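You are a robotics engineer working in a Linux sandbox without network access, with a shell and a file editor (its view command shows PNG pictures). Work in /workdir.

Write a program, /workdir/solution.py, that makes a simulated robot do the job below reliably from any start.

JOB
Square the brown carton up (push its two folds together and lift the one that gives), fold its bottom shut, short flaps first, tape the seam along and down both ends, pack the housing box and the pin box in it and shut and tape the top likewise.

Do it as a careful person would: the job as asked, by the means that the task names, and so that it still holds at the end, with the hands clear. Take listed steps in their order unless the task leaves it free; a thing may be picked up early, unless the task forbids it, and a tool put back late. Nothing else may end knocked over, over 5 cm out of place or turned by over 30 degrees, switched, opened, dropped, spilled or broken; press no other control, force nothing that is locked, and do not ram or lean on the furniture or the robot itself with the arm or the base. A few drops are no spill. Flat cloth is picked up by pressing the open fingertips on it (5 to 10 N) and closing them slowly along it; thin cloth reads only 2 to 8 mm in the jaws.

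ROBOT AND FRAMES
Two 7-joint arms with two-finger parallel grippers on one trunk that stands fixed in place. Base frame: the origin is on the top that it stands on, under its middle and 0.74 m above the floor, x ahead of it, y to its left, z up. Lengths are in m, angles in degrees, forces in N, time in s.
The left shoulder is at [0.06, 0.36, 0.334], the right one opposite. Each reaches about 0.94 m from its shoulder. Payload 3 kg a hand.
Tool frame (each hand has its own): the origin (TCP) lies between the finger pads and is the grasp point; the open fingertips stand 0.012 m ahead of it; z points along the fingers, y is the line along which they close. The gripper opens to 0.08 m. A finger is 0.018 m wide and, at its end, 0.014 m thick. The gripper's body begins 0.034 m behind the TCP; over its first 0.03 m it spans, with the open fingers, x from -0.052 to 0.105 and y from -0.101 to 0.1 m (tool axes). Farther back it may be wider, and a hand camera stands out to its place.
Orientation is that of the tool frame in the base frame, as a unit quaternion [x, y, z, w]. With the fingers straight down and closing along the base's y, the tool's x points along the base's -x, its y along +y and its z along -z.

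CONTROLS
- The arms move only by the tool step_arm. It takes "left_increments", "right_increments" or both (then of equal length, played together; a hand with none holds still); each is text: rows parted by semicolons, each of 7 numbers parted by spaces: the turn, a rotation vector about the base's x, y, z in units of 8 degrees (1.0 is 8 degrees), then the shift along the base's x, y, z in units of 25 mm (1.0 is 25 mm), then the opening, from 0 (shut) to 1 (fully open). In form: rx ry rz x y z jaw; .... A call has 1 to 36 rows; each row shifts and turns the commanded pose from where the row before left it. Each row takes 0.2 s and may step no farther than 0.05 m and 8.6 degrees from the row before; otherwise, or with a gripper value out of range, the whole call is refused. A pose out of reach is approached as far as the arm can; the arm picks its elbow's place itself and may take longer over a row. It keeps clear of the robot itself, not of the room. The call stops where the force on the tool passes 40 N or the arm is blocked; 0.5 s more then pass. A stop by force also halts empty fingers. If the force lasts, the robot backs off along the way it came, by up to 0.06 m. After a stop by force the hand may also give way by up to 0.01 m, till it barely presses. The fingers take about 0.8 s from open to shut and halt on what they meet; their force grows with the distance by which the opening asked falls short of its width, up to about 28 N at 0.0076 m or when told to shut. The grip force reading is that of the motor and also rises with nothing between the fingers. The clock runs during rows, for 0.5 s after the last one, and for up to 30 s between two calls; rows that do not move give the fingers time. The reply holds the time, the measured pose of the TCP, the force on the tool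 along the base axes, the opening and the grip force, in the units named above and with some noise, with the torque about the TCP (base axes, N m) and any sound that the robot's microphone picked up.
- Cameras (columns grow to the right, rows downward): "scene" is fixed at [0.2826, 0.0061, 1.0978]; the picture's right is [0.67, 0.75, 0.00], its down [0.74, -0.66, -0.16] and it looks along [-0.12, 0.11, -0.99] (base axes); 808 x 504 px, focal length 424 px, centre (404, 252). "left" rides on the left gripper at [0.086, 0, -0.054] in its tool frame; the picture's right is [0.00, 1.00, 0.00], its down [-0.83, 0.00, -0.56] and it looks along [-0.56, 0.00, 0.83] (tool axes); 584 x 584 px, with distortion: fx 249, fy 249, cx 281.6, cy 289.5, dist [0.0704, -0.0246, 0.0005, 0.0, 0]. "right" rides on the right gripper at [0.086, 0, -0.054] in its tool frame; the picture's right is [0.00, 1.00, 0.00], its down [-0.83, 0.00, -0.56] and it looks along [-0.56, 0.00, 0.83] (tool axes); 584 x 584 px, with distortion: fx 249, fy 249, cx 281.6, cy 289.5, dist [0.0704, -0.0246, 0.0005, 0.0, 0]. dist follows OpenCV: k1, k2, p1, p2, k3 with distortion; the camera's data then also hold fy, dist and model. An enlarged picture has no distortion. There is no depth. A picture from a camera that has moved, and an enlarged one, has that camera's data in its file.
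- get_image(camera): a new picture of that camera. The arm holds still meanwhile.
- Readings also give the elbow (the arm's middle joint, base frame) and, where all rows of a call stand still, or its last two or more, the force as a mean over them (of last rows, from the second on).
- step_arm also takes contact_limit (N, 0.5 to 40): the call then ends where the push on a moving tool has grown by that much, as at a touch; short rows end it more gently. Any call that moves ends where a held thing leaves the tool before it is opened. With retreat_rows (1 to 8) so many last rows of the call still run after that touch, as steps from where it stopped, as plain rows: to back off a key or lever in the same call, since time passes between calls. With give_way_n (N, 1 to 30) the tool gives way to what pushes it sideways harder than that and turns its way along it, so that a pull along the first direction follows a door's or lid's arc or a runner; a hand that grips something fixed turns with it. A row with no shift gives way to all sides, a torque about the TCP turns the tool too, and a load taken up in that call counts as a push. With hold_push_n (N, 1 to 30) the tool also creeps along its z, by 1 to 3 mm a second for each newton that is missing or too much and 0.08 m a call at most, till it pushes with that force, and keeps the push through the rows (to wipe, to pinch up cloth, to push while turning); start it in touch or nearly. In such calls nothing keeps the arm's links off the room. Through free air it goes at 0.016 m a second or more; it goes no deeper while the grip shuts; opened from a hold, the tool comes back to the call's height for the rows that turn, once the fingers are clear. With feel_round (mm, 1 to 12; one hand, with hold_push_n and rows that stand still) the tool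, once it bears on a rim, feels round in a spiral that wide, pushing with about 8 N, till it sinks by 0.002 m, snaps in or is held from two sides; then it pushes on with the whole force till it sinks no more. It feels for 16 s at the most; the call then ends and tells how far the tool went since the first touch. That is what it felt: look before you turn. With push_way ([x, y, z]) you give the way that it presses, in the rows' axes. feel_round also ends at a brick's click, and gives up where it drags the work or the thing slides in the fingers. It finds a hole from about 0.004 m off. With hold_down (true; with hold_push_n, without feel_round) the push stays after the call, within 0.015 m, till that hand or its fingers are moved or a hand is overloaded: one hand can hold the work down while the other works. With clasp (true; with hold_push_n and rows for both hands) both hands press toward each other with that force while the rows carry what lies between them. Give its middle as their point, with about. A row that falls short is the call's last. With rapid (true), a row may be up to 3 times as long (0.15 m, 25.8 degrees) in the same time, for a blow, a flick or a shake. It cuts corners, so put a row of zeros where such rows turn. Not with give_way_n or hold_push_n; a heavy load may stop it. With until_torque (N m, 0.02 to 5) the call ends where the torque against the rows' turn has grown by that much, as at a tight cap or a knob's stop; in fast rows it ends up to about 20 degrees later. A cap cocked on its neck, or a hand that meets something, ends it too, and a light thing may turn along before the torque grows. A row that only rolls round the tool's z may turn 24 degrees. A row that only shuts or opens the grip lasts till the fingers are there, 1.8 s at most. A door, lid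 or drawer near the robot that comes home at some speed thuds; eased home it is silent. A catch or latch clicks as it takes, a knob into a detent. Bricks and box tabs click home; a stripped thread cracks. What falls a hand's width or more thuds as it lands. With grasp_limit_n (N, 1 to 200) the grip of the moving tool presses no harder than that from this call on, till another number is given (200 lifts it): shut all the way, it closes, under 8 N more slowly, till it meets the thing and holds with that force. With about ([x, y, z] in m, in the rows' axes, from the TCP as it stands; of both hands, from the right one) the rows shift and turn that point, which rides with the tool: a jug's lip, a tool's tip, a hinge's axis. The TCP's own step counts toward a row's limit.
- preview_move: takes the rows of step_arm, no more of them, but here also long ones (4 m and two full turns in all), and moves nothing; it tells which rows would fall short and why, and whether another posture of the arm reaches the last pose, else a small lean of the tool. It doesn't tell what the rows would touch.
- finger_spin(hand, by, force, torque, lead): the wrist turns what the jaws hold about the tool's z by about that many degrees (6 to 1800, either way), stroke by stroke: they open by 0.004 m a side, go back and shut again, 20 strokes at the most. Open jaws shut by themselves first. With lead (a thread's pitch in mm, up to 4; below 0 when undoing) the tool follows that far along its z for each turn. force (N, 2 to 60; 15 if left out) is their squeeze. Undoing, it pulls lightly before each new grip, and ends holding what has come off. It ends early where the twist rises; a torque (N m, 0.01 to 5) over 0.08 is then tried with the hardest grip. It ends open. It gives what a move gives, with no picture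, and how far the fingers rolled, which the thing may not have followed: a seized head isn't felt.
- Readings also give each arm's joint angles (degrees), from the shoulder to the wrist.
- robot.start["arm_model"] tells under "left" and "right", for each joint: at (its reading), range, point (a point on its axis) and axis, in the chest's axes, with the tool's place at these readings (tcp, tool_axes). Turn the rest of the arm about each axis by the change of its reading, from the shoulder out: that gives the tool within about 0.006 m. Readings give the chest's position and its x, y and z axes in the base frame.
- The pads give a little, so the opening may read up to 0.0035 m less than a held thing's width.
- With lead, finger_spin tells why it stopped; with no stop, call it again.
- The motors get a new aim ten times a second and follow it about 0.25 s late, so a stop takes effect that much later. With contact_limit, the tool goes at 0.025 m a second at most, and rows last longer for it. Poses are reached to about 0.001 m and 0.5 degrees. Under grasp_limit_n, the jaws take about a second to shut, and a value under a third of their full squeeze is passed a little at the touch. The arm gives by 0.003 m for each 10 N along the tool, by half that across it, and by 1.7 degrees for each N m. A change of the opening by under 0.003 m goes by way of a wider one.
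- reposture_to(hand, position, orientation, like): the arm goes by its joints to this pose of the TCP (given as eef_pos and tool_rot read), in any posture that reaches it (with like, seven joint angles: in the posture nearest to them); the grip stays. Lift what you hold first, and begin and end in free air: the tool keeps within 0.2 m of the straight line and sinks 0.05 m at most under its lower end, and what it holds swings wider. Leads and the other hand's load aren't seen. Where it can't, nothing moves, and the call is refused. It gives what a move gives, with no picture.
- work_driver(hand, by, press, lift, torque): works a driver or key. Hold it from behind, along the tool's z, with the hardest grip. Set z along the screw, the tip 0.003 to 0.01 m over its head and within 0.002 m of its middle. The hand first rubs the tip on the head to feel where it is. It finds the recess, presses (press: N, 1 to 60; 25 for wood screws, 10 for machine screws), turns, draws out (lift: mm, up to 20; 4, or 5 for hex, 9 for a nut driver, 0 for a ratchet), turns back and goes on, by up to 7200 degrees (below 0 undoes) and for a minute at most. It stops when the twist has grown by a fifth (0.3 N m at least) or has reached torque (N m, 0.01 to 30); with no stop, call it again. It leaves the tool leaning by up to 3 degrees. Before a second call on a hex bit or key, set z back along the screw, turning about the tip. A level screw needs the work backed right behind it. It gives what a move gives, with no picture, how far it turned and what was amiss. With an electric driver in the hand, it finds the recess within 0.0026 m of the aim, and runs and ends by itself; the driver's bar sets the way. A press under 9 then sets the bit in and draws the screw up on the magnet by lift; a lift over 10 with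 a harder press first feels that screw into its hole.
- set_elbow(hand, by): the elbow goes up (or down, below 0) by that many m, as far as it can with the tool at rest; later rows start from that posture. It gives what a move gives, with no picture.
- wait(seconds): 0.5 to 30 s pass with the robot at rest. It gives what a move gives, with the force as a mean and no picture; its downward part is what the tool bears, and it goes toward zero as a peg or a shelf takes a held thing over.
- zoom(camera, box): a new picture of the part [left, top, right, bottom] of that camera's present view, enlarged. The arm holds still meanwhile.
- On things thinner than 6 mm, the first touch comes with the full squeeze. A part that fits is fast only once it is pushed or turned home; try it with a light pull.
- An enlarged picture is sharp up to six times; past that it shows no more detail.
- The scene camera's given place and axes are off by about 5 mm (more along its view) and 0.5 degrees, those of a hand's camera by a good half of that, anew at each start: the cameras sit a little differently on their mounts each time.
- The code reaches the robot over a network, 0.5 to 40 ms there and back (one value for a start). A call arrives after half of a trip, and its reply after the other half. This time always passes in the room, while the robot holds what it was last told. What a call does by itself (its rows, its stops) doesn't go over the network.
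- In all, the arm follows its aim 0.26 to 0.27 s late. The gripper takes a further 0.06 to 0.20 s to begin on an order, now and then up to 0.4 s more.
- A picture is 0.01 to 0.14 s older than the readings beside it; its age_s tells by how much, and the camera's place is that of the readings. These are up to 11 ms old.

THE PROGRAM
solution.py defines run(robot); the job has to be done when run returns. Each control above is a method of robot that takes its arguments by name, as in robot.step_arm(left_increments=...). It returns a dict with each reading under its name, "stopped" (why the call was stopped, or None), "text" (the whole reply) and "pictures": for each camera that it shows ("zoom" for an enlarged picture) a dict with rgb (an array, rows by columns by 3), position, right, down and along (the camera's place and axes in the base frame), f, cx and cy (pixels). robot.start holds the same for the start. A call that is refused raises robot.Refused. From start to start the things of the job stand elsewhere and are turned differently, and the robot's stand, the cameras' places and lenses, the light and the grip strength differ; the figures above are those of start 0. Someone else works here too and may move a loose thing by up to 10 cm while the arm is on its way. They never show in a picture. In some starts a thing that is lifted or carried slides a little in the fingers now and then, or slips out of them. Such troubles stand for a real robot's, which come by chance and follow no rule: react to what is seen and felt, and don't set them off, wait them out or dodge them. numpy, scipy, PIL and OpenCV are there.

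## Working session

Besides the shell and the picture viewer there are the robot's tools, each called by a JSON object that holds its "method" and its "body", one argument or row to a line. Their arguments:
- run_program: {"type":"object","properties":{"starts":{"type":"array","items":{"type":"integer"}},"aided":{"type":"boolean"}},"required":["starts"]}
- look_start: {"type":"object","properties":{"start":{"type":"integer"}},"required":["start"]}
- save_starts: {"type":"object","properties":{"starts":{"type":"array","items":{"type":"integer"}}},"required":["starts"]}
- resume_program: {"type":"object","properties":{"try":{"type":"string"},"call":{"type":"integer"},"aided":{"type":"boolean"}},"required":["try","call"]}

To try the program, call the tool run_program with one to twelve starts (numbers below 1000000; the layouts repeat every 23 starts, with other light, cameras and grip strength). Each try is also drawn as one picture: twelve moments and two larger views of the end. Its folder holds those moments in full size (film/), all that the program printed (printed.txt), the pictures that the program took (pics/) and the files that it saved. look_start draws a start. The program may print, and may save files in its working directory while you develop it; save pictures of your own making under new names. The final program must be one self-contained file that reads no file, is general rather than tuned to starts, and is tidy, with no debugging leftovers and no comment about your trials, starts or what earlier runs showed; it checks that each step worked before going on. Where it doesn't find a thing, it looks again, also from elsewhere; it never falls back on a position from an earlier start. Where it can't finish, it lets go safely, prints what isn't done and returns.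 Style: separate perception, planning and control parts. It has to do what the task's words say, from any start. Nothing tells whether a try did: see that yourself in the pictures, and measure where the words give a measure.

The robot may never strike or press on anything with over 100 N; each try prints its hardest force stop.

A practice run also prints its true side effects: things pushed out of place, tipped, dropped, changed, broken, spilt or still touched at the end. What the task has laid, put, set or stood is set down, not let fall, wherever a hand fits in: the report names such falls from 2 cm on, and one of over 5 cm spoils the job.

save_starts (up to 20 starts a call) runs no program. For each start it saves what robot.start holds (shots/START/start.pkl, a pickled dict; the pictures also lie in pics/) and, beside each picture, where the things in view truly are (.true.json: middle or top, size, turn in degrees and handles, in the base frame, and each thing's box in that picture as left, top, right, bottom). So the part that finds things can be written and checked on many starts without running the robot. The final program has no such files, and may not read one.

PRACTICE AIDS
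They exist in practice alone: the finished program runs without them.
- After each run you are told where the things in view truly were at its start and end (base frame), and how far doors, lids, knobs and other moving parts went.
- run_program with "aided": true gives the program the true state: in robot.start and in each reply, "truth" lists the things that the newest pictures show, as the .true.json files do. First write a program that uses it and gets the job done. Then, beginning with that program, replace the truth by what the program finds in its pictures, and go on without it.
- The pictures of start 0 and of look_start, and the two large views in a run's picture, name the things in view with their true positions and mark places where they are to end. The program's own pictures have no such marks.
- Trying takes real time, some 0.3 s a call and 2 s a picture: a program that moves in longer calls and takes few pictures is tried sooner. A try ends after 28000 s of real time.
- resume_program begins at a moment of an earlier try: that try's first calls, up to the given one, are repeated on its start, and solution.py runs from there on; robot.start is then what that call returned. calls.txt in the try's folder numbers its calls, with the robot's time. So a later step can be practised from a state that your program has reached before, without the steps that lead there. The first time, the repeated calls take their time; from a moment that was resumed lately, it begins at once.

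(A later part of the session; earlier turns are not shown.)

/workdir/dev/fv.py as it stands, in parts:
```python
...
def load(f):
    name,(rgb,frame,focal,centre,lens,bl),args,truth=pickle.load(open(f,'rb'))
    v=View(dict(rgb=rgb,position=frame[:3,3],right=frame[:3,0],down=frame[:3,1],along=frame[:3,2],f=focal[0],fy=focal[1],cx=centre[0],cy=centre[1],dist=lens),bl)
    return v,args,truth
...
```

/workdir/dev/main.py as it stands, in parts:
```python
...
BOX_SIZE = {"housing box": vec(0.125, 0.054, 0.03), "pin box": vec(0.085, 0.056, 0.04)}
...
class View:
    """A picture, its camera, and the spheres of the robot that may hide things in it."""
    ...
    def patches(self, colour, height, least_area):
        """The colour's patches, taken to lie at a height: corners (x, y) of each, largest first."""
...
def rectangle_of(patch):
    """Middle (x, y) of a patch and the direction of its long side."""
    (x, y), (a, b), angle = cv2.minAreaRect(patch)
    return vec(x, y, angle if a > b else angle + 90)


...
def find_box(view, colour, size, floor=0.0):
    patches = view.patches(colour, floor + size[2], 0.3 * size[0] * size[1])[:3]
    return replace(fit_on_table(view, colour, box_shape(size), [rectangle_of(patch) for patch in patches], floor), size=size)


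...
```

```bash
cd /workdir; grep -n "== " runs/101_start48/log.txt; awk '/== 7 /,/== 8 /' runs/101_start48/log.txt | cut -c1-300 | sed 's/0\././g'
```

```text
1:== 0 look the table over call 0 t 0
7:== 1 set the boxes aside call 35 t 63
52:== 2 square the carton up call 68 t 132
93:== 3 stand it bottom up call 127 t 265
103:== 4 fold the bottom's short flaps call 145 t 305
144:== 5 fold the bottom's long flaps call 198 t 417
160:== 6 tape the bottom call 227 t 477
245:== 7 turn the carton upright call 357 t 771
331:== 8 pack the boxes call 504 t 1045
== 7 turn the carton upright call 357 t 771
   [363|pic30] fit_carton [.191, -.045, -2.11, -1.857, 9.0, 89.826, 9.072, 89.346] a.90 v1.00 | 
   [365] l p[.1908, -.0445, .273] F[-.1, .1, .0] o.0795 M[-.0, .2, .0] q[64, -17, 8, 146, 3, 51, -22] 
   [366] l p[.1906, -.044, .2145] F[.4, .1, .4] o.0795 q[63, -10, 9, 150, 3, 41, -22] {'contact_limit': 10}
   [367] l p[.1898, -.0447, .2011] F[.6, .3, .6] o.0794 q[63, -9, 9, 150, 2, 38, -22] {'contact_limit': 2.5} stopped in row 9 (left hand): the force on the tool changed by as much as was asked; the commanded pose now lies on the row's line, as far along as the tool got
   [368] l p[.19, -.0448, .2009] F[.0, 2.0, 4.3] o.0794 M[-.7, 1.4, 4.4] q[63, -9, 9, 150, 2, 38, -21] {'hold_push_n': 5}
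   [369] l p[.2003, -.0008, .2009] F[.5, .1, 3.2] o.0794 q[62, -15, 8, 157, 3, 38, -23] {'hold_push_n': 5}
   [370] l p[.201, .0001, .2689] F[.5, .1, -.6] o.0795 q[62, -24, 7, 153, 4, 51, -24] 
   [372|pic31] fit_carton [.201, -.002, 2.841, -1.825, 9.0, 89.759, 9.111, 89.163] a.89 v1.00 | 
   [374] l p[.2014, -.0016, .2728] F[.7, .4, -.1] o.0795 M[.0, -.0, -.1] q[57, -24, 11, 152, 6, 51, -23] 
   [375] l p[.2008, -.0013, .2146] F[.2, .0, .9] o.0795 q[57, -17, 13, 156, 6, 41, -23] {'contact_limit': 10}
   [376] l p[.2015, -.0018, .2012] F[.5, 1.0, 1.3] o.0795 q[56, -15, 13, 157, 5, 38, -22] {'contact_limit': 2.5} stopped in row 9 (left hand): the force on the tool changed by as much as was asked; the commanded pose now lies on the row's line, as far along as the tool got
   [377] l p[.2016, -.0019, .2011] F[-.4, .8, 3.9] o.0794 M[-.9, 1.8, 4.5] q[56, -15, 13, 157, 5, 38, -22] {'hold_push_n': 5}
   [378] l p[.2007, -.0005, .201] F[1.5, -1.1, 5.2] o.0795 q[57, -15, 13, 157, 5, 38, -25] {'hold_push_n': 5}
   [379] l p[.1999, -.0003, .268] F[.3, -1.1, -.1] o.0795 q[57, -24, 12, 153, 6, 50, -26] 
   [381|pic32] fit_carton [.202, -.0, 2.63, -2.029, 89.961, 89.695, 9.225, 89.013] a.90 v1.00 | 
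   [383] l p[.2011, -.0001, .2729] F[-.8, -1.1, .1] o.0795 M[.0, .0, .1] q[59, -24, 10, 153, 5, 51, -23] 
   [384] l p[.202, .0006, .215] F[.4, .3, .2] o.0795 q[58, -17, 11, 156, 5, 41, -23] {'contact_limit': 10}
   [385] l p[.2022, .0001, .2014] F[.5, .5, .8] o.0795 q[58, -15, 11, 157, 5, 38, -22] {'contact_limit': 2.5} stopped in row 9 (left hand): the force on the tool changed by as much as was asked; the commanded pose now lies on the row's line, as far along as the tool got
   [386] l p[.2023, -.0001, .201] F[-.7, 1.9, 4.8] o.0793 M[-.8, 1.5, 4.2] q[58, -15, 11, 157, 5, 38, -22] {'hold_push_n': 5}
   [387] l p[.2005, -.0006, .2011] F[.7, -2.0, 4.0] o.0797 q[58, -15, 11, 157, 5, 38, -24] {'hold_push_n': 5}
   [388] l p[.2007, .0001, .2693] F[1.0, -.1, .7] o.0796 q[58, -24, 10, 153, 6, 51, -25] 
   [390|pic33] fit_carton [.2, -.001, 2.159, -2.083, 89.89, 89.591, 9.308, 88.717] a.89 v1.00 | 
   [391] l p[.1999, .0197, .4429] F[-.2, -.2, -.9] o.0001 T.01 M[-.2, .2, .0] g22 q[57, -35, 8, 136, 4, 80, -27] r p[.4118, -.36, .7908] F[.3, .1, .3] o.0 T.04 M[-.0, .0, .1] g23 q[0, -40, 0, 100, 0, 80, -20] 
   [391] plan left .37 [33, 16, -26, 167, 74, 92, -178]
   [396] reposture_to stopped (left hand): the force on the tool passed its limit at 40 N (the readings are from after the stop); the commanded pose is now the measured one
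While trying to turn the carton upright: stopped (left hand): the force on the tool passed its limit at 40 N (the readings are from after the stop); the commanded pose is now the measured one.
   [397] l p[.2358, .1579, .3101] F[.3, -.5, -.3] o.0001 q[2, -34, -2, 174, 68, 99, -142] 
   [403|pic34] fit_carton [.199, -.002, 2.142, -2.034, 89.813, 89.487, 9.387, 88.458] a.90 v1.00 | 
   [405] l p[.1988, -.0012, .2728] F[.5, -.9, -.1] o.0797 M[-.1, -.1, -.0] q[67, -24, 2, 153, 1, 51, -20] 
   [406] l p[.1982, -.0024, .2147] F[-1.1, .8, .3] o.0797 q[67, -17, 2, 156, 1, 41, -19] {'contact_limit': 10}
   [407] l p[.1997, -.0024, .2011] F[-.5, -.1, .4] o.0797 q[66, -15, 3, 157, 1, 38, -19] {'contact_limit': 2.5} stopped in row 8 (left hand): the force on the tool changed by as much as was asked; the commanded pose now lies on the row's line, as far along as the tool got
   [408] l p[.1998, -.0024, .201] F[-.7, .8, 5.0] o.0796 M[-.6, 1.6, 4.6] q[66, -15, 3, 157, 1, 38, -19] {'hold_push_n': 5}
   [409] l p[.2006, -.0013, .201] F[-.7, .4, 6.7] o.0797 q[66, -15, 2, 157, 1, 38, -22] {'hold_push_n': 5}
   [410] l p[.2001, .0, .2679] F[.7, .1, -.9] o.0798 q[66, -23, 3, 153, 1, 50, -22] 
   [412|pic35] fit_carton [.2, .0, 2.06, -2.228, 89.705, 89.357, 9.488, 88.384] a.89 v1.00 | 
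   [414] l p[.2002, .0004, .2731] F[-.2, -.8, -.5] o.0798 M[.1, .2, -.0] q[67, -24, 1, 153, 1, 51, -20] 
   [415] l p[.1996, -.0001, .2146] F[-.3, -.4, .6] o.0798 q[67, -17, 2, 156, 1, 40, -20] {'contact_limit': 10}
   [416] l p[.2005, -.0005, .2011] F[.0, -.2, .6] o.0798 q[67, -15, 2, 157, 1, 38, -20] {'contact_limit': 2.5} stopped in row 9 (left hand): the force on the tool changed by as much as was asked; the commanded pose now lies on the row's line, as far along as the tool got
   [417] l p[.2003, -.0003, .2009] F[-1.0, 1.5, 5.6] o.0798 M[-.4, 1.2, 4.8] q[67, -15, 2, 157, 1, 38, -20] {'hold_push_n': 5}
   [418] l p[.2001, -.0006, .2009] F[-.5, -.9, 5.6] o.0798 q[67, -15, 2, 157, 1, 37, -22] {'hold_push_n': 5}
   [419] l p[.2001, .0004, .2677] F[-.5, .1, -.6] o.0798 q[66, -24, 2, 153, 1, 50, -22] 
   [421|pic36] fit_carton [.2, .001, 1.947, -1.906, 89.674, 89.266, 9.587, 88.183] a.89 v1.00 | 
   [422] l p[.1998, .0198, .4433] F[.0, .3, .7] o.0 T.05 M[.2, -.1, -.0] g16 q[69, -35, -1, 136, 0, 79, -22] r p[.4118, -.36, .7908] F[-.6, -.7, .2] o.0 T.04 M[.1, -.1, -.0] g23 q[0, -40, 0, 100, 0, 80, -20] 
   [422] plan left .31 [13, 15, -7, 167, 71, 87, -177]
   [427] l p[.2015, .1576, .1329] F[.5, -2.7, 11.8] rp
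   [428] l p[.2014, .1576, .1329] F[-.5, -3.3, 12.6] rp
   [429] l p[.2014, .1576, .1329] F[-.5, -2.6, 13.6] rp
   [430] l p[.2014, .1575, .1329] F[-.6, -2.8, 11.5] rp
   [431] l p[.2011, .1538, .1291] F[.5, -.4, 1.8] o.0 q[-23, 13, 29, 169, 70, 76, -173] r p[.2144, -.1526, .1252] F[-.4, .5, -.7] o.0 T.01 g23 q[-4, 17, 10, 163, 67, 83, -174]  stopped in row 4 (left hand): the force on the tool passed its limit at 47 N (the readings are from after the
While trying to turn the carton upright: stopped in row 4 (left hand): the force on the tool passed its limit at 47 N (the readings are from after the stop); the commanded pose is now the measured one.
   [432] l p[.2037, .1544, .2281] F[.0, -.5, -.9] o.0 q[-67, -70, 83, 174, 91, 153, -165]  left hand out of reach, approached as far as the arm can: row 11 (row 11: joint 4 at its end (1 is at the shoulder); short by .011 m and .0 degrees)
   [433] r p[.2147, -.1533, .3045] F[.1, -.1, .9] o.0 T.0 g24 q[-4, -30, 6, 173, 67, 105, -143] 
   [444|pic37] fit_carton [.2, .001, 2.049, -2.31, 89.528, 89.169, 9.715, 88.02] a.89 v1.00 | 
   [446] l p[.1997, .0006, .2722] F[.2, .7, -.1] o.0797 M[.1, .1, -.1] q[70, -24, -1, 153, -1, 51, -19] 
   [447] l p[.2009, .0005, .2153] F[-.1, -.1, .1] o.0797 q[69, -17, -1, 156, 0, 41, -19] {'contact_limit': 10}
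   [448] l p[.2006, .0005, .201] F[.2, .1, .4] o.0797 q[69, -15, -1, 157, 0, 38, -19] {'contact_limit': 2.5} stopped in row 9 (left hand): the force on the tool changed by as much as was asked; the commanded pose now lies on the row's line, as far along as the tool got
   [449] l p[.2007, .0005, .2009] F[-.3, 2.3, 4.5] o.0798 M[-.5, 1.6, 4.4] q[69, -15, -1, 157, 0, 38, -19] {'hold_push_n': 5}
   [450] l p[.2006, -.0003, .2009] F[.1, .5, 4.7] o.0798 q[69, -15, -1, 157, 0, 38, -21] {'hold_push_n': 5}
   [451] l p[.1997, -.0005, .2684] F[-.2, -.8, .0] o.0801 q[69, -23, 0, 153, 0, 50, -21] 
   [453|pic38] fit_carton [.2, .001, 1.764, -1.864, 89.495, 89.064, 9.818, 87.88] a.89 v1.00 | 
   [454] l p[.2003, .0202, .4432] F[.4, -.5, .2] o.0 T.01 M[-.1, -.2, -.1] g24 q[68, -35, -1, 136, 0, 79, -22] r p[.412, -.36, .7905] F[-.8, .6, -1.0] o.0 T-.05 M[.0, -.1, -.1] g23 q[0, -40, 0, 100, 0, 80, -20] 
   [454] plan left .31 [13, 15, -8, 167, 71, 87, -177]
   [460] l p[.2036, .1584, .1327] F[-.5, -2.2, 9.3] rp
   [461] l p[.2036, .1585, .1327] F[-.4, -1.7, 8.0] rp
   [462] l p[.2036, .1585, .1327] F[-.8, -1.6, 8.4] rp
   [463] l p[.2043, .1529, .1268] F[-.2, .6, 1.7] o.0005 q[-22, 12, 28, 169, 71, 76, -172] r p[.2133, -.1504, .1231] F[.1, -.4, .5] o.0 T-.02 g24 q[5, 17, 2, 163, 69, 85, -175]  stopped in row 5 (left hand): the force on the tool passed its limit at 56 N (the readings are from after th
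While trying to turn the carton upright: stopped in row 5 (left hand): the force on the tool passed its limit at 56 N (the readings are from after the stop); the commanded pose is now the measured one.
   [464] l p[.2053, .1539, .2311] F[-.2, .1, -.9] o.0 q[-66, -70, 81, 174, 91, 153, -163]  left hand out of reach, approached as far as the arm can: row 11 (row 11: joint 4 at its end (1 is at the shoulder); short by .005 m and .0 degrees)
   [465] r p[.2131, -.1502, .3021] F[-.1, -.5, -.8] o.0 T.02 g24 q[1, -31, 2, 174, 67, 103, -142] 
   [476|pic39] fit_carton [.2, .0, 1.811, -2.268, 89.345, 88.911, 9.869, 87.72] a.88 v1.00 | 
   [478] l p[.1995, .0007, .2723] F[.2, -.9, .8] o.0797 M[.2, .0, .0] q[70, -24, -1, 153, 0, 51, -19] 
   [479] l p[.2011, .0011, .2146] F[-.6, -.3, .0] o.0797 q[69, -17, 0, 157, 0, 41, -19] {'contact_limit': 10}
   [480] l p[.2014, -.0001, .2012] F[.5, .9, .5] o.0797 q[69, -15, 0, 157, 0, 38, -19] {'contact_limit': 2.5} stopped in row 9 (left hand): the force on the tool changed by as much as was asked; the commanded pose now lies on the row's line, as far along as the tool got
   [481] l p[.2014, -.0002, .2011] F[-.4, 3.1, 6.3] o.0796 M[-.4, 2.1, 5.4] q[69, -15, 0, 157, 0, 38, -19] {'hold_push_n': 5}
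   [482] l p[.2007, -.0011, .2011] F[1.1, -.5, 4.8] o.0796 q[69, -15, 0, 157, 0, 38, -21] {'hold_push_n': 5}
   [483] l p[.2013, -.001, .2692] F[.2, .5, .9] o.0796 q[68, -23, 0, 153, 0, 50, -21] 
   [485|pic40] fit_carton [.199, .001, 1.385, -2.112, 89.235, 88.779, 91.003, 87.588] a.90 v1.00 | 
   [486] l p[.1999, .0199, .443] F[.4, -.8, .1] o.0 T.03 M[-.2, .0, -.2] g24 q[68, -35, 0, 136, 0, 79, -22] r p[.4122, -.3599, .7908] F[.4, .1, -.6] o.0 T-.02 M[.1, .0, .2] g24 q[0, -40, 0, 100, 0, 80, -20] 
   [486] plan left .30 [7, 15, -2, 167, 70, 86, -176]
   [494] l p[.203, .1451, .1194] F[-.6, .3, -.2] o.0 T-.01 g25 q[-17, 20, 23, 166, 70, 78, -176] r p[.2112, -.1425, .1186] F[-.4, .3, -.3] o.0 T-.01 g24 q[7, 19, 2, 163, 71, 85, -176] 
   [495] l p[.2039, .1402, .1191] F[-1.0, 11.3, .5] o.0 T-.09 M[-.6, 8.2, .7] g24 q[-16, 20, 23, 166, 71, 78, -176] r p[.2116, -.1378, .1185] F[.4, -9.5, .6] o.0 T.07 M[.5, -7.4, .9] g23 q[7, 19, 3, 163, 72, 85, -176] {'clasp': True, 'hold_push_n': 10}
   [496] l p[.2446, .1392, .1814] F[-.3, 9.2, -1.0] o.0 T-.02 g24 q[-14, 4, 22, 165, 70, 88, -33] r p[.246, -.1398, .1798] F[.0, -9.1, -.8] o.0 T.03 g24 q[6, 5, 1, 164, 70, 90, -34] {'clasp': True, 'hold_push_n': 10}
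   [497] l p[.209, .1394, .0787] F[-.6, 9.7, -.6] o.0 T-.02 g24 q[-10, 26, 19, 162, 74, 71, 16] r p[.2105, -.1399, .0774] F[.0, -9.4, .2] o.0 T.05 g24 q[9, 25, 3, 162, 77, 78, 14] {'clasp': True, 'hold_push_n': 10}
   [498] l p[.2091, .1545, .0907] F[1.3, .3, .2] o.0 T.0 g24 q[-11, 22, 17, 164, 71, 73, 17] r p[.2094, -.1543, .0889] F[-.3, .4, .2] o.0 T.0 g24 q[8, 22, 1, 163, 74, 79, 15] 
   [504|pic41] fit_carton [.201, -.001, .422, 1.963, .591, .84, -.639, 2.009] a.90 v1.00 | 
== 8 pack the boxes call 504 t 1045
```

View /workdir/runs/101_start48/film.png

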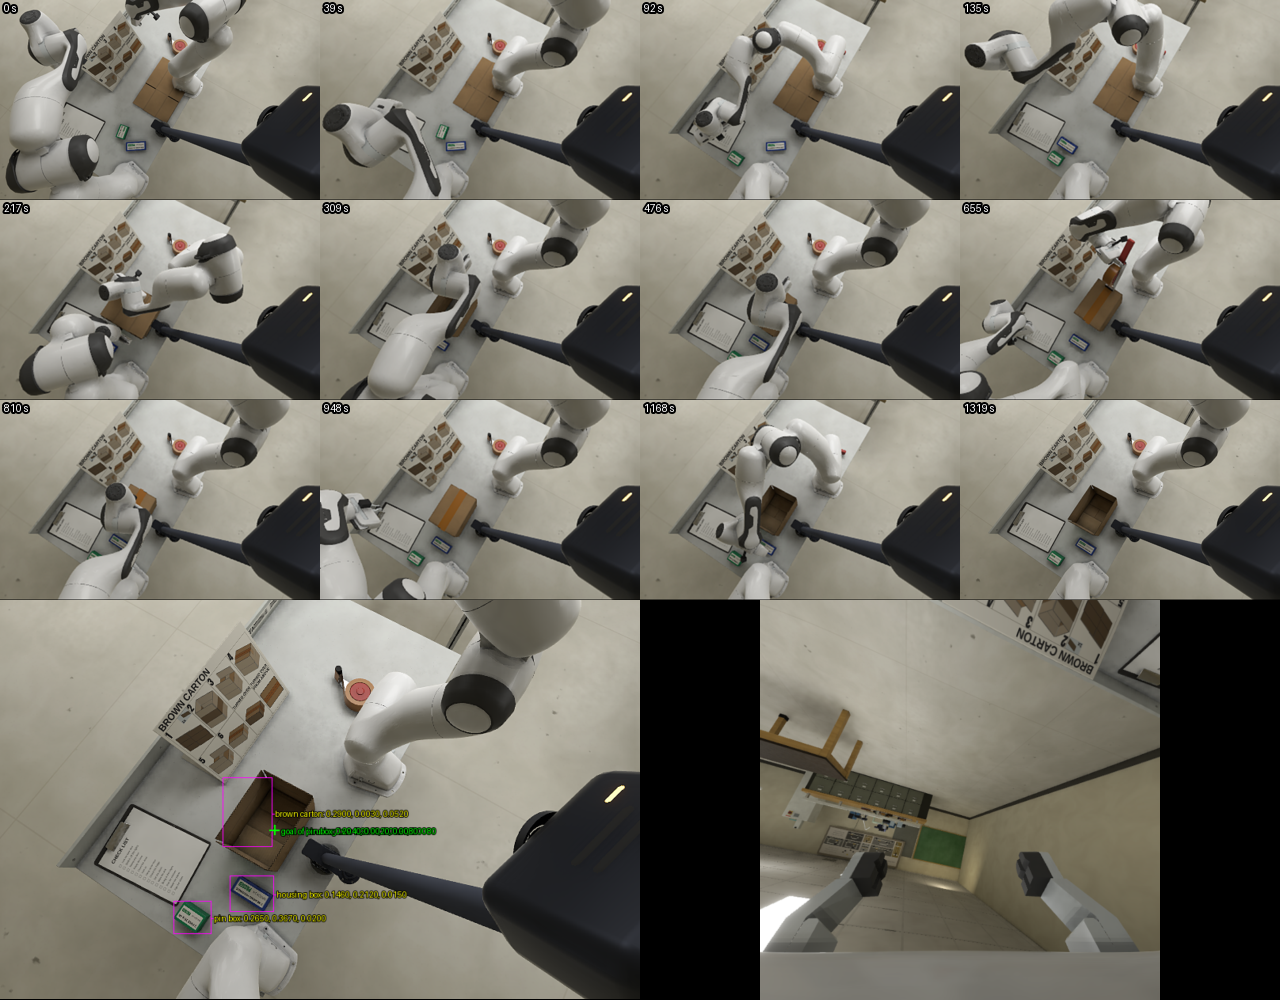

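```bash
cd /workdir; awk '/== 1 /,/== 2 /' runs/101_start48/log.txt | grep -v "a0.00" | cut -c1-150 | sed 's/0\././g' | tail -22; awk '/== 8 /,/GAVE/' runs/101_start48/log.txt | grep -v "a0.00" | cut -c1-170 | sed 's/0\././g' | head -50; ls runs/101_start48/film runs/101_start48/pics/*.png | tr '\n' ' ' | sed 's#runs/101_start48/pics/##g'
```

```text
   [52|pic10] find_box [.091, .176, 34.655] a1.00 v1.00 | 
   [52|pic10] find_box [.1, .166, 34.937] a.74 v1.00 | 
   [53] r p[.0977, .171, .1192] F[.3, -.5, -.2] o.0 T-.01 M[.1, -.0, -.0] g23 q[-4, 76, 73, 134, -86, 33, -56] 
   [54] r p[.0957, .1712, .0601] F[.4, -.8, .3] o.0 T-.03 g22 q[0, 80, 65, 131, -92, 30, -54] {'contact_limit': 10}
   [55] r p[.0961, .1716, .0489] F[.3, .1, .5] o.0 T.02 g23 q[1, 80, 64, 130, -93, 29, -54] {'contact_limit': 2.5} stopped in row 8 (right han
   [56] r p[.0957, .1714, .0487] F[.8, -.4, 5.4] o.0 T-.06 M[.5, -.6, 5.3] g23 q[1, 80, 64, 130, -93, 29, -54] {'hold_push_n': 6}
   [57] r p[.2048, .1454, .0488] F[-.1, 1.0, 6.2] o.0 T-.08 g22 q[-12, 79, 64, 130, -79, 31, -76] {'hold_push_n': 6}
   [58] r p[.2049, .1446, .115] F[.2, -.3, .1] o.0 T.01 g22 q[-16, 76, 73, 134, -72, 36, -76] 
   [59] r p[.2049, .1446, .1149] F[.6, .0, -.6] o.076 M[-.2, -.1, .0] q[-16, 76, 73, 134, -72, 36, -76] 
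   [59] plan right .41 [-4, 61, 85, 129, -69, 69, -95]
   [61|pic11] find_box [.199, .15, 34.513] a1.00 v1.00 | 
   [61|pic11] find_box [.2, .151, 23.985] a.22 v1.00 | 
   [61|pic11] find_box [.23, .17, 33.699] a.84 v1.00 | 
   [61] plan right .41 [-4, 58, 85, 129, -67, 67, -95]
   [62] r p[.1813, .1368, .0787] F[-.7, -.5, -.7] o.076 q[2, 62, 72, 128, -76, 60, -92] 
   [63] r p[.1796, .1376, .0232] F[.7, .4, .9] o.076 q[7, 66, 65, 126, -83, 57, -90] {'contact_limit': 6}
   [64] r p[.1797, .1375, .0233] F[-.5, .1, -.6] o.0526 T.02 M[-.2, -.1, -.1] g31 q[7, 66, 65, 126, -83, 57, -90] 
   [65] r p[.2278, .2674, .0408] F[.4, -.2, -.6] o.0526 T.01 g31 q[23, 71, 64, 98, -72, 62, -68] 
   [66] r p[.2274, .2673, .0233] F[.2, .8, -.9] o.0526 T-.01 g31 q[24, 72, 62, 97, -73, 61, -68] {'contact_limit': 2.5} stopped in row 10 (rig
   [67] r p[.2281, .2678, .0232] F[-.6, -.6, .0] o.0636 M[-.1, -.0, .0] q[24, 72, 62, 97, -73, 61, -68] 
   [68] r p[.2261, .2671, .0997] F[.5, -.1, -.1] o.0636 q[21, 66, 68, 100, -68, 66, -69] 
== 2 square the carton up call 68 t 132
== 8 pack the boxes call 504 t 1045
   [507|pic42] fit_carton [.201, -.001, .47, 1.88, .669, 1.178, -1.062, 2.71] a.92 v1.00 | 
   [507|pic42] find_box [.145, .213, .467] a1.00 v.52 | 
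   [509] r p[.4122, -.3598, .7902] F[.4, .0, .3] o.0766 M[.2, -.0, .1] q[0, -40, 0, 100, 0, 80, -20] 
   [509] plan right .41 [38, 37, 42, 103, -30, 52, -86]
   [512|pic43] find_box [.264, .366, 179.941] a1.00 v1.00 | 
   [512|pic43] find_box [.264, .363, 179.689] a.57 v1.00 | 
   [512|pic43] find_box [.28, .343, 178.937] a.56 v1.00 | 
   [512|pic43] find_box [.145, .212, 18.835] a1.00 v1.00 | 
   [512|pic43] find_box [.156, .216, -7.176] a.33 v1.00 | 
   [512|pic43] find_box [.225, .24, 2.718] a.43 v1.00 | 
   [512] plan right NONE best -9.00
   [512] plan right .02 [32, 39, 44, 113, 9, 49, -206]
   [516|pic44] find_box [.146, .211, 18.67] a1.00 v1.00 | 
   [516|pic44] find_box [.141, .223, 18.773] a.67 v.97 | 
   [516] plan right NONE best -.03
   [516] plan right .01 [31, 39, 44, 114, 9, 49, -206]
   [518|pic45] find_box [.145, .212, 18.678] a1.00 v1.00 | 
   [518|pic45] find_box [.141, .223, 18.886] a.64 v.98 | 
   [518] plan right NONE best -.03
   [518] plan right .02 [32, 39, 44, 114, 9, 49, -206]
   [520|pic46] find_box [.145, .212, 18.687] a1.00 v1.00 | 
   [520|pic46] find_box [.141, .223, 18.941] a.65 v.99 | 
   [520] plan right NONE best -.03
   [520] plan right .02 [32, 39, 44, 114, 9, 49, -206]
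   [522|pic47] find_box [.145, .212, 18.685] a1.00 v1.00 | 
   [522|pic47] find_box [.141, .223, 18.93] a.65 v.99 | 
   [522] plan right NONE best -.03
While trying to pack the boxes: the housing box is out of reach.
   [523] r p[.1522, .2117, .1175] F[-.5, -.1, -.3] o.08 M[.1, .1, .0] q[30, 40, 46, 114, 7, 48, -204] 
   [524] r p[.1523, .2111, .2395] F[-.4, .0, .9] o.08 q[16, 32, 62, 112, 6, 60, -197]  right hand out of reach, approached as far as the arm can: row 13 (row 13: t
   [532|pic48] fit_carton [.2, -.002, .251, 2.206, -.027, 1.441, -1.021, 2.185] a.96 v1.00 | 
   [534] plan right .02 [32, 39, 44, 114, 9, 49, -206]
   [539|pic49] find_box [.145, .212, 18.723] a1.00 v1.00 | 
   [539|pic49] find_box [.14, .224, 18.779] a.61 v.95 | 
   [539] plan right NONE best -.03
   [539] plan right .02 [32, 39, 44, 114, 9, 49, -206]
   [541|pic50] find_box [.145, .212, 18.606] a1.00 v1.00 | 
   [541|pic50] find_box [.141, .223, 18.74] a.61 v.97 | 
   [541] plan right NONE best -.03
   [541] plan right .02 [31, 39, 44, 114, 9, 49, -206]
   [543|pic51] find_box [.145, .212, 18.619] a1.00 v1.00 | 
   [543|pic51] find_box [.141, .223, 18.735] a.59 v.97 | 
   [543] plan right NONE best -.03
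   [543] plan right .02 [31, 39, 44, 114, 9, 49, -206]
   [545|pic52] find_box [.145, .212, 18.682] a1.00 v1.00 | 
   [545|pic52] find_box [.141, .223, 18.816] a.62 v.97 | 
   [545] plan right NONE best -.03
   [545] plan right .02 [31, 39, 44, 114, 9, 49, -206]
   [547|pic53] find_box [.145, .211, 18.648] a1.00 v1.00 | 
000_left.png 000_right.png 000_scene.png 007_left.png 014_left.png 016_right.png 022_right.png 031_left.png 034_left.png 041_right.png 044_right.png 051_right.png 066_right.png 078_right.png 093_left.png 107_left.png 158_left.png 178_left.png 181_left.png 193_left.png 212_right.png 224_right.png 242_left.png 254_left.png 269_left.png 272_left.png 285_left.png 296_left.png 314_right.png 392_left.png 400_left.png 409_right.png 415_left.png 424_left.png 434_left.png 443_left.png 456_left.png 466_left.png 475_left.png 499_left.png 508_left.png 532_left.png 542_left.png 561_left.png 564_left.png 570_right.png 574_right.png 576_right.png 578_right.png 580_right.png 590_left.png 597_right.png 599_right.png 601_right.png 603_right.png 605_right.png 616_left.png 623_right.png 625_right.png 627_right.png 629_right.png 631_right.png 641_left.png 648_right.png 650_right.png 653_right.png 655_right.png 657_right.png 667_left.png 674_right.png 676_right.png 678_right.png 680_right.png 682_right.png 692_left.png 700_right.png 702_right.png 704_right.png 706_right.png 708_right.png 717_left.png 724_right.png 726_right.png 728_right.png 730_right.png 732_right.png 742_left.png 750_right.png 752_right.png 754_right.png 756_right.png 758_right.png  runs/101_start48/film: 00_0s.png 01_39s.png 02_92s.png 03_135s.png 04_217s.png 05_309s.png 06_476s.png 07_655s.png 08_810s.png 09_948s.png 10_1168s.png 11_1319s.png 
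```

```bash
cd /workdir; python3 - <<'E'
from PIL import Image,ImageDraw
import glob
fs=sorted(glob.glob('runs/101_start48/film/*.png'))[3:9]
im=[Image.open(f).convert('RGB') for f in fs]; print(im[0].size)
w,h=im[0].size
o=Image.new('RGB',(3*400,2*330))
for i,(f,a) in enumerate(zip(fs,im)):
    c=a.crop((int(w*.05),int(h*.35),int(w*.55),h)).resize((400,330)); ImageDraw.Draw(c).text((3,3),f[-12:],fill='yellow'); o.paste(c,(i%3*400,i//3*330))
o.save('view/a.png')
E
awk '/== 2 /,/== 4 /' runs/101_start48/log.txt | cut -c1-200 | sed 's/\b0\././g' | head -52
```

```text
(640, 400)
== 2 square the carton up call 68 t 132
   [73|pic12] find_flat_carton [.135, -.253, .11] a0.83 v0.72 | 
   [77] l p[.1852, -.2024, .0936] F[-.2, .5, .2] o0.0799 M[.1, .3, .1] q[69, 26, 8, 122, -7, 32, -8] 
   [78] l p[.1842, -.2023, .0359] F[.5, -.3, -.6] o0.0799 q[70, 34, 7, 120, -9, 27, -6] {'contact_limit': 10}
   [79] l p[.1843, -.2029, .0253] F[.8, .0, .6] o0.0799 q[70, 36, 7, 119, -9, 26, -6] {'contact_limit': 2.5} stopped in row 7 (left hand): the force on the tool changed by as much as was asked; 
   [80] l p[.1843, -.203, .0251] F[.8, 1.6, 7.3] o0.0799 M[.0, 1.4, 5.7] q[70, 36, 7, 119, -9, 26, -6] {'hold_push_n': 6}
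   [81] l p[.255, .019, .0252] F[.1, -1.5, 6.1] o0.0799 q[52, 19, 5, 154, -13, 7, -20] {'hold_push_n': 6}
   [82] l p[.2548, .0203, .0933] F[-.6, -.8, .5] o0.0799 q[45, 5, 14, 158, -3, 18, -27] 
   [84|pic13] find_flat_carton [.204, -.033, .342] a0.76 v0.82 | 
   [91] l p[.2227, .1959, .064] F[-.7, -1.0, -.1] o0.06 M[-.0, .1, .0] q[72, 14, -38, 157, -145, -14, 91] r p[.24, -.2629, .0667] F[.7, -.4, .5] o0.0001 T0.0 M[.1, .1, -.2] g24 q[-64,
   [92] l p[.2229, .1954, .0147] F[-.7, .5, -.1] o0.06 q[38, 21, -7, 157, -136, -4, 78] r p[.2399, -.2626, .0176] F[.0, -.1, .3] o0.0001 T-.01 g24 q[-83, -34, 121, 162, 62, 56, -26] {'con
   [93] l p[.2233, .183, .0141] F[.3, 8.2, 1.1] o0.0602 M[-.3, 8.5, 1.3] q[43, 22, -10, 155, -133, -6, 77] r p[.2405, -.2485, .0166] F[.3, -9.5, 1.0] o0.0001 T0.0 M[.4, -8.6, .4] g24 q[-82,
   [94] l p[.223, .1826, .0141] F[-.6, 17.6, 3.4] o0.0602 M[-.7, 17.6, 4.0] q[44, 22, -11, 155, -133, -6, 77] r p[.2402, -.2484, .0167] F[1.0, -17.1, 1.1] o0.0001 T-.11 M[.9, -18.1, .6] g24
   [95] l p[.223, .1826, .0141] F[-.4, 20.4, 4.6] o0.0602 M[-1.0, 20.9, 4.8] q[45, 22, -12, 155, -133, -6, 77] r p[.2403, -.2482, .0167] F[.6, -22.0, 1.5] o0.0001 T-.15 M[1.0, -22.2, .8] g24
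   [96] l p[.223, .1826, .0141] F[-1.5, 20.8, 4.8] o0.0602 M[-1.1, 20.9, 4.7] q[45, 22, -12, 155, -133, -6, 77] r p[.2395, -.2478, .0234] F[.5, -22.3, .8] o0.0001 T-.14 M[1.6, -21.4, .8] g24
   [97] l p[.223, .1826, .0141] F[-1.1, 19.9, 4.4] o0.0602 M[-1.1, 20.9, 4.6] q[45, 22, -12, 155, -133, -6, 77] r p[.2403, -.2458, .0388] F[2.0, -20.0, 1.5] o0.0001 T-.1 M[1.0, -19.3, 2.1] g23 
   [98] l p[.2218, .1825, .0139] F[-1.0, 14.9, 2.7] o0.0602 M[-.8, 14.4, 3.0] q[44, 22, -11, 156, -133, -6, 77] r p[.2424, -.2394, .068] F[1.8, -15.8, 3.8] o0.0001 T-.07 M[1.2, -15.9, 3.6] g24
   [99] l p[.2225, .1822, .0136] F[-1.3, 9.3, 1.2] o0.0604 M[-2.1, 8.8, 1.9] q[43, 22, -10, 155, -133, -6, 77] r p[.2455, -.2288, .0948] F[.4, -7.6, 2.1] o0.0001 T-.06 M[.8, -8.4, 2.7] g24 q[
   [100] l p[.2228, .1759, .0133] F[-.9, 9.6, 2.8] o0.0603 M[-1.3, 9.8, 2.2] q[46, 22, -12, 155, -132, -6, 76] r p[.2484, -.2272, .1077] F[.8, -6.7, 2.7] o0.0001 T0.01 M[1.0, -7.5, 3.3] g24 q[
   [101] l p[.2232, .1695, .0135] F[.0, 10.8, 2.3] o0.0603 M[-1.2, 10.7, 2.0] q[48, 22, -13, 154, -130, -7, 76] r p[.2497, -.2246, .1197] F[.6, -9.7, 5.2] o0.0001 T0.01 M[.8, -8.9, 4.8] g24 q
   [102] l p[.2228, .1671, .0135] F[-.8, 6.1, -2.3] o0.0603 M[-1.1, 6.2, -1.4] q[49, 22, -13, 154, -130, -7, 77] r p[.2517, -.219, .1298] F[-.2, -5.3, 3.2] o0.0001 T-.04 M[.3, -5.5, 2.8] g24
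   [103] l p[.2234, .1645, .0138] F[-.4, 3.3, -1.7] o0.0602 M[-.3, 3.2, -1.5] q[50, 22, -14, 154, -130, -7, 77] r p[.2538, -.2122, .1392] F[.6, -3.1, .3] o0.0001 T-.02 M[.5, -2.9, .6] g24
   [104] l p[.2235, .1615, .0164] F[1.0, 5.7, 2.5] o0.0601 M[.2, 6.0, 2.6] q[50, 22, -14, 154, -129, -8, 77] r p[.2555, -.2051, .1487] F[-.1, -5.2, .4] o0.0001 T-.07 M[.4, -5.7, .3] g24 q[
   [105] l p[.2237, .1566, .0232] F[-.7, 9.4, 3.9] o0.0601 M[-.0, 10.4, 4.0] q[54, 21, -18, 154, -128, -9, 77] r p[.2579, -.1981, .1571] F[-.2, -8.0, 2.9] o0.0001 T-.05 M[.4, -8.3, 1.3] g24
   [106] l p[.2237, .1542, .0279] F[-1.1, 10.7, 6.2] o0.0601 M[-.2, 11.4, 4.7] q[58, 20, -21, 154, -128, -10, 77] r p[.2595, -.1915, .1639] F[1.2, -9.4, 2.5] o0.0001 T-.04 M[.5, -9.5, 2.4] g2
   [107] l p[.224, .1535, .0319] F[-1.2, 12.9, 2.1] o0.0601 M[-.7, 13.0, 2.8] q[62, 20, -24, 154, -128, -12, 78] r p[.2621, -.1828, .1702] F[.6, -10.2, 5.7] o0.0001 T-.02 M[.5, -10.0, 5.0] g
   [108] l p[.223, .1519, .04] F[-.8, 11.2, -1.0] o0.0601 M[-.9, 12.7, -1.0] q[70, 20, -31, 153, -130, -14, 82] r p[.2649, -.1654, .1788] F[2.1, -8.7, 10.5] o0.0001 T-.04 M[1.0, -9.3, 10.2] g
   [109] l p[.2235, .1677, .0474] F[-1.0, 13.5, -.5] o0.0601 M[-1.4, 12.7, -1.0] q[66, 17, -31, 156, -131, -13, 79] r p[.266, -.1282, .1813] F[-.8, -8.7, 13.7] o0.0001 T0.01 M[-.5, -8.6, 13.3
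   [110] l p[.2237, .1671, .0468] F[-1.2, 10.8, -1.5] o0.0601 M[-1.0, 10.6, -.9] q[67, 17, -31, 156, -132, -13, 80] r p[.2661, -.1308, .178] F[-1.1, -6.7, 24.1] o0.0001 T0.17 M[-.8, -6.8, 25.8
   [111] l p[.2229, .2019, .0641] F[1.0, -.1, .7] o0.0601 q[75, 14, -43, 159, -140, -15, 84] r p[.2653, -.1312, .173] F[.6, .7, 24.0] o0.0001 T0.3 g24 q[-21, -34, 80, 152, 19, 68, -45] 
   [112] r p[.2652, -.1309, .173] F[-.5, 1.4, 22.9] rp
   [113] r p[.2652, -.1309, .173] F[.4, 1.6, 23.9] rp
   [114] r p[.2652, -.1311, .173] F[.2, 1.2, 23.2] rp
   [115] r p[.2652, -.1311, .173] F[.2, .9, 24.4] rp
   [116] r p[.2652, -.1312, .173] F[.8, .7, 24.4] rp
   [117] r p[.2645, -.0898, .1645] F[-1.1, 4.5, 16.2] o0.0001 T0.18 g24 q[-29, -32, 90, 145, 18, 68, -40] {'hold_push_n': 20}
   [118] r p[.2647, -.0207, .1226] F[1.4, -2.6, 12.0] o0.0001 T0.0 M[1.6, -3.9, 12.7] g24 q[-48, -37, 111, 133, 24, 69, -38] {'hold_push_n': 12}
   [119] r p[.2645, -.0205, .1225] F[1.5, -2.7, 11.7] o0.0001 T-.05 M[1.3, -3.3, 11.9] g24 q[-48, -37, 111, 133, 24, 69, -38] {'hold_push_n': 12}
   [120] r p[.2635, -.1265, .1783] F[1.3, -.3, .1] o0.0001 T-.01 g24 q[-20, -33, 79, 151, 17, 68, -42] 
   [121] r p[.2645, -.1331, .2205] F[-.2, 1.1, .2] o0.0001 T-.02 g24 q[-13, -38, 70, 150, 16, 75, -46] 
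   [127|pic14] fit_tube [.21, .003, 3.274, 93.778] a0.94 v0.88 | 
== 3 stand it bottom up call 127 t 265
   [128] l p[.3698, .0317, .39] F[.0, .1, .0] o0.0 T0.03 M[.0, -.1, .1] g24 q[45, -19, 1, 130, 0, 68, -134] r p[.4117, -.3597, .7908] F[.0, .3, -.3] o0.0001 T-.01 M[-.0, -.1, .1] g2
   [128] plan left .38 [44, 29, -34, 163, 79, 100, -9]
   [128] plan right .36 [4, 24, 3, 159, 67, 85, -1]
   [135] l p[.2104, .1453, .0905] F[-.1, .6, .0] o0.0 T-.02 g24 q[65, 41, -46, 161, 89, 116, -10] r p[.2273, -.1406, .09] F[.0, -.5, .4] o0.0001 T0.0 g24 q[44, 32, -30, 156, 78, 100, -6] 
   [136] l p[.2107, .1415, .0904] F[-1.7, 10.1, 2.5] o0.0 T-.04 M[-.9, 8.2, 1.0] g24 q[66, 41, -46, 161, 90, 115, -10] r p[.2266, -.1367, .0898] F[.3, -10.7, 1.8] o0.0001 T0.06 M[.2, -8.3, 1
   [137] l p[.2085, .1383, .158] F[.2, 9.8, -.3] o0.0 T-.09 g24 q[75, 19, -61, 167, 80, 103, 98] r p[.2081, -.1389, .157] F[.3, -10.1, -.4] o0.0001 T0.07 g24 q[43, 9, -32, 168, 75, 92, 100]
   [138] l p[.2081, .1379, .1381] F[-.2, 10.6, 1.1] o0.0 T-.06 g24 q[71, 26, -55, 165, 82, 108, 94] r p[.2088, -.1388, .1384] F[1.2, -8.3, 5.7] o0.0001 T0.16 g25 q[42, 16, -30, 166, 77, 94, 96
   [139] l p[.2077, .1521, .1494] F[.4, .5, .2] o0.0 T-.02 g25 q[71, 23, -59, 166, 78, 106, 95] r p[.2081, -.1535, .1494] F[.5, -.4, .1] o0.0001 T0.02 g25 q[41, 12, -33, 167, 73, 93, 98] 
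   [145|pic15] fit_carton [.199, -.0, .327, -1.725, .24, .342, .069, .12] a0.94 v1.00 | 
== 4 fold the bottom's short flaps call 145 t 305
```

View /workdir/view/a.png

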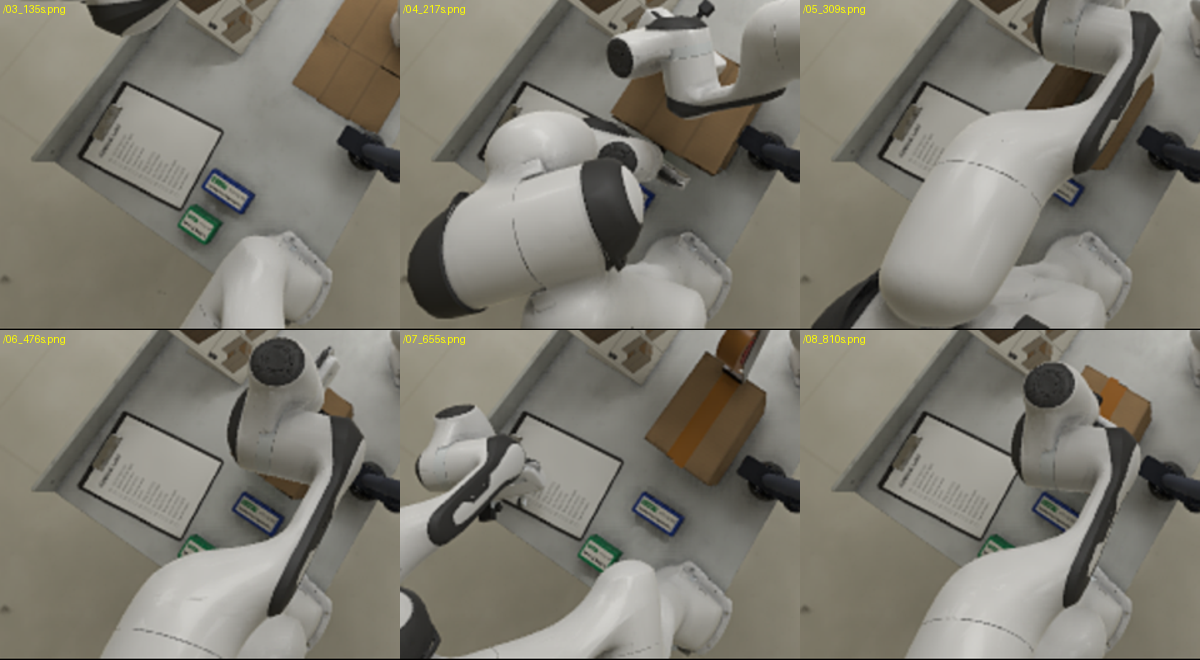

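```bash
cd /workdir/dev; python3 - <<'E'
from main import *
from PIL import Image
import glob,json
p=json.load(open('../runs/101_start48/pics/000_scene.json'))
for f in sorted(glob.glob('../runs/101_start48/film/*.png')):
    p['rgb']=np.array(Image.open(f).convert('RGB').resize((808,504)))
    v=View(p,np.array([[5,5,5,0.01]]))
    P=v.patches('blue',0.03,0.0003)
    print(f[-12:],[(rectangle_of(q).round(3).tolist(),round(cv2.contourArea(q),4)) for q in P[:2]])
for f in sorted(glob.glob('../runs/101_start48/pics/*.png'))[13:36]:
    p=json.load(open(f[:-3]+'json')); p['rgb']=np.array(Image.open(f).convert('RGB'))
    v=View(p,np.array([[5,5,5,0.01]])); m=find_box(v,'blue',BOX_SIZE['housing box'])
    print(f[-13:],m.values.round(3),round(m.agreement,2),round(m.visible,2))
E
```

```text
lm/00_0s.png [([0.101, 0.171, 34.695], 0.0066)]
m/01_39s.png [([0.101, 0.171, 33.69], 0.0068)]
m/02_92s.png [([0.101, 0.171, 35.538], 0.0069)]
/03_135s.png [([0.262, 0.26, 180.0], 0.0072)]
/04_217s.png [([0.211, 0.243, 135.0], 0.0009)]
/05_309s.png [([0.167, 0.208, 80.538], 0.0025)]
/06_476s.png [([0.204, 0.208, 180.0], 0.0068)]
/07_655s.png [([0.206, 0.208, 180.0], 0.007)]
/08_810s.png [([0.214, 0.208, 180.0], 0.0057)]
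/09_948s.png [([0.184, 0.213, 176.987], 0.0067)]
10_1168s.png [([0.146, 0.206, 0.0], 0.004)]
11_1319s.png [([0.156, 0.206, 180.0], 0.0069)]
078_right.png [ 0.197  0.149 34.544] 1.0 1.0
/093_left.png [0. 0. 0.] 0.0 0.0
/107_left.png [0. 0. 0.] 0.0 0.0
/158_left.png [0. 0. 0.] 0.0 0.0
/178_left.png [0. 0. 0.] 0.0 0.0
/181_left.png [0. 0. 0.] 0.0 0.0
/193_left.png [0. 0. 0.] 0.0 0.0
212_right.png [0. 0. 0.] 0.0 0.0
224_right.png [  0.209   0.21  179.25 ] 0.8 1.0
/242_left.png [0. 0. 0.] 0.0 0.0
/254_left.png [  0.199   0.214 179.568] 1.0 1.0
/269_left.png [  0.195   0.221 181.073] 0.85 1.0
/272_left.png [  0.194   0.22  179.788] 0.57 1.0
/285_left.png [0. 0. 0.] 0.0 0.0
/296_left.png [0. 0. 0.] 0.0 0.0
314_right.png [0. 0. 0.] 0.0 0.0
/392_left.png [0. 0. 0.] 0.0 0.0
/400_left.png [0. 0. 0.] 0.0 0.0
409_right.png [  0.196   0.21  179.862] 1.0 0.93
/415_left.png [0. 0. 0.] 0.0 0.0
/424_left.png [  0.2     0.214 180.025] 0.82 0.52
/434_left.png [ 0.199  0.216 -0.455] 1.0 0.49
/443_left.png [ 0.199  0.214 -0.067] 0.91 0.52
```

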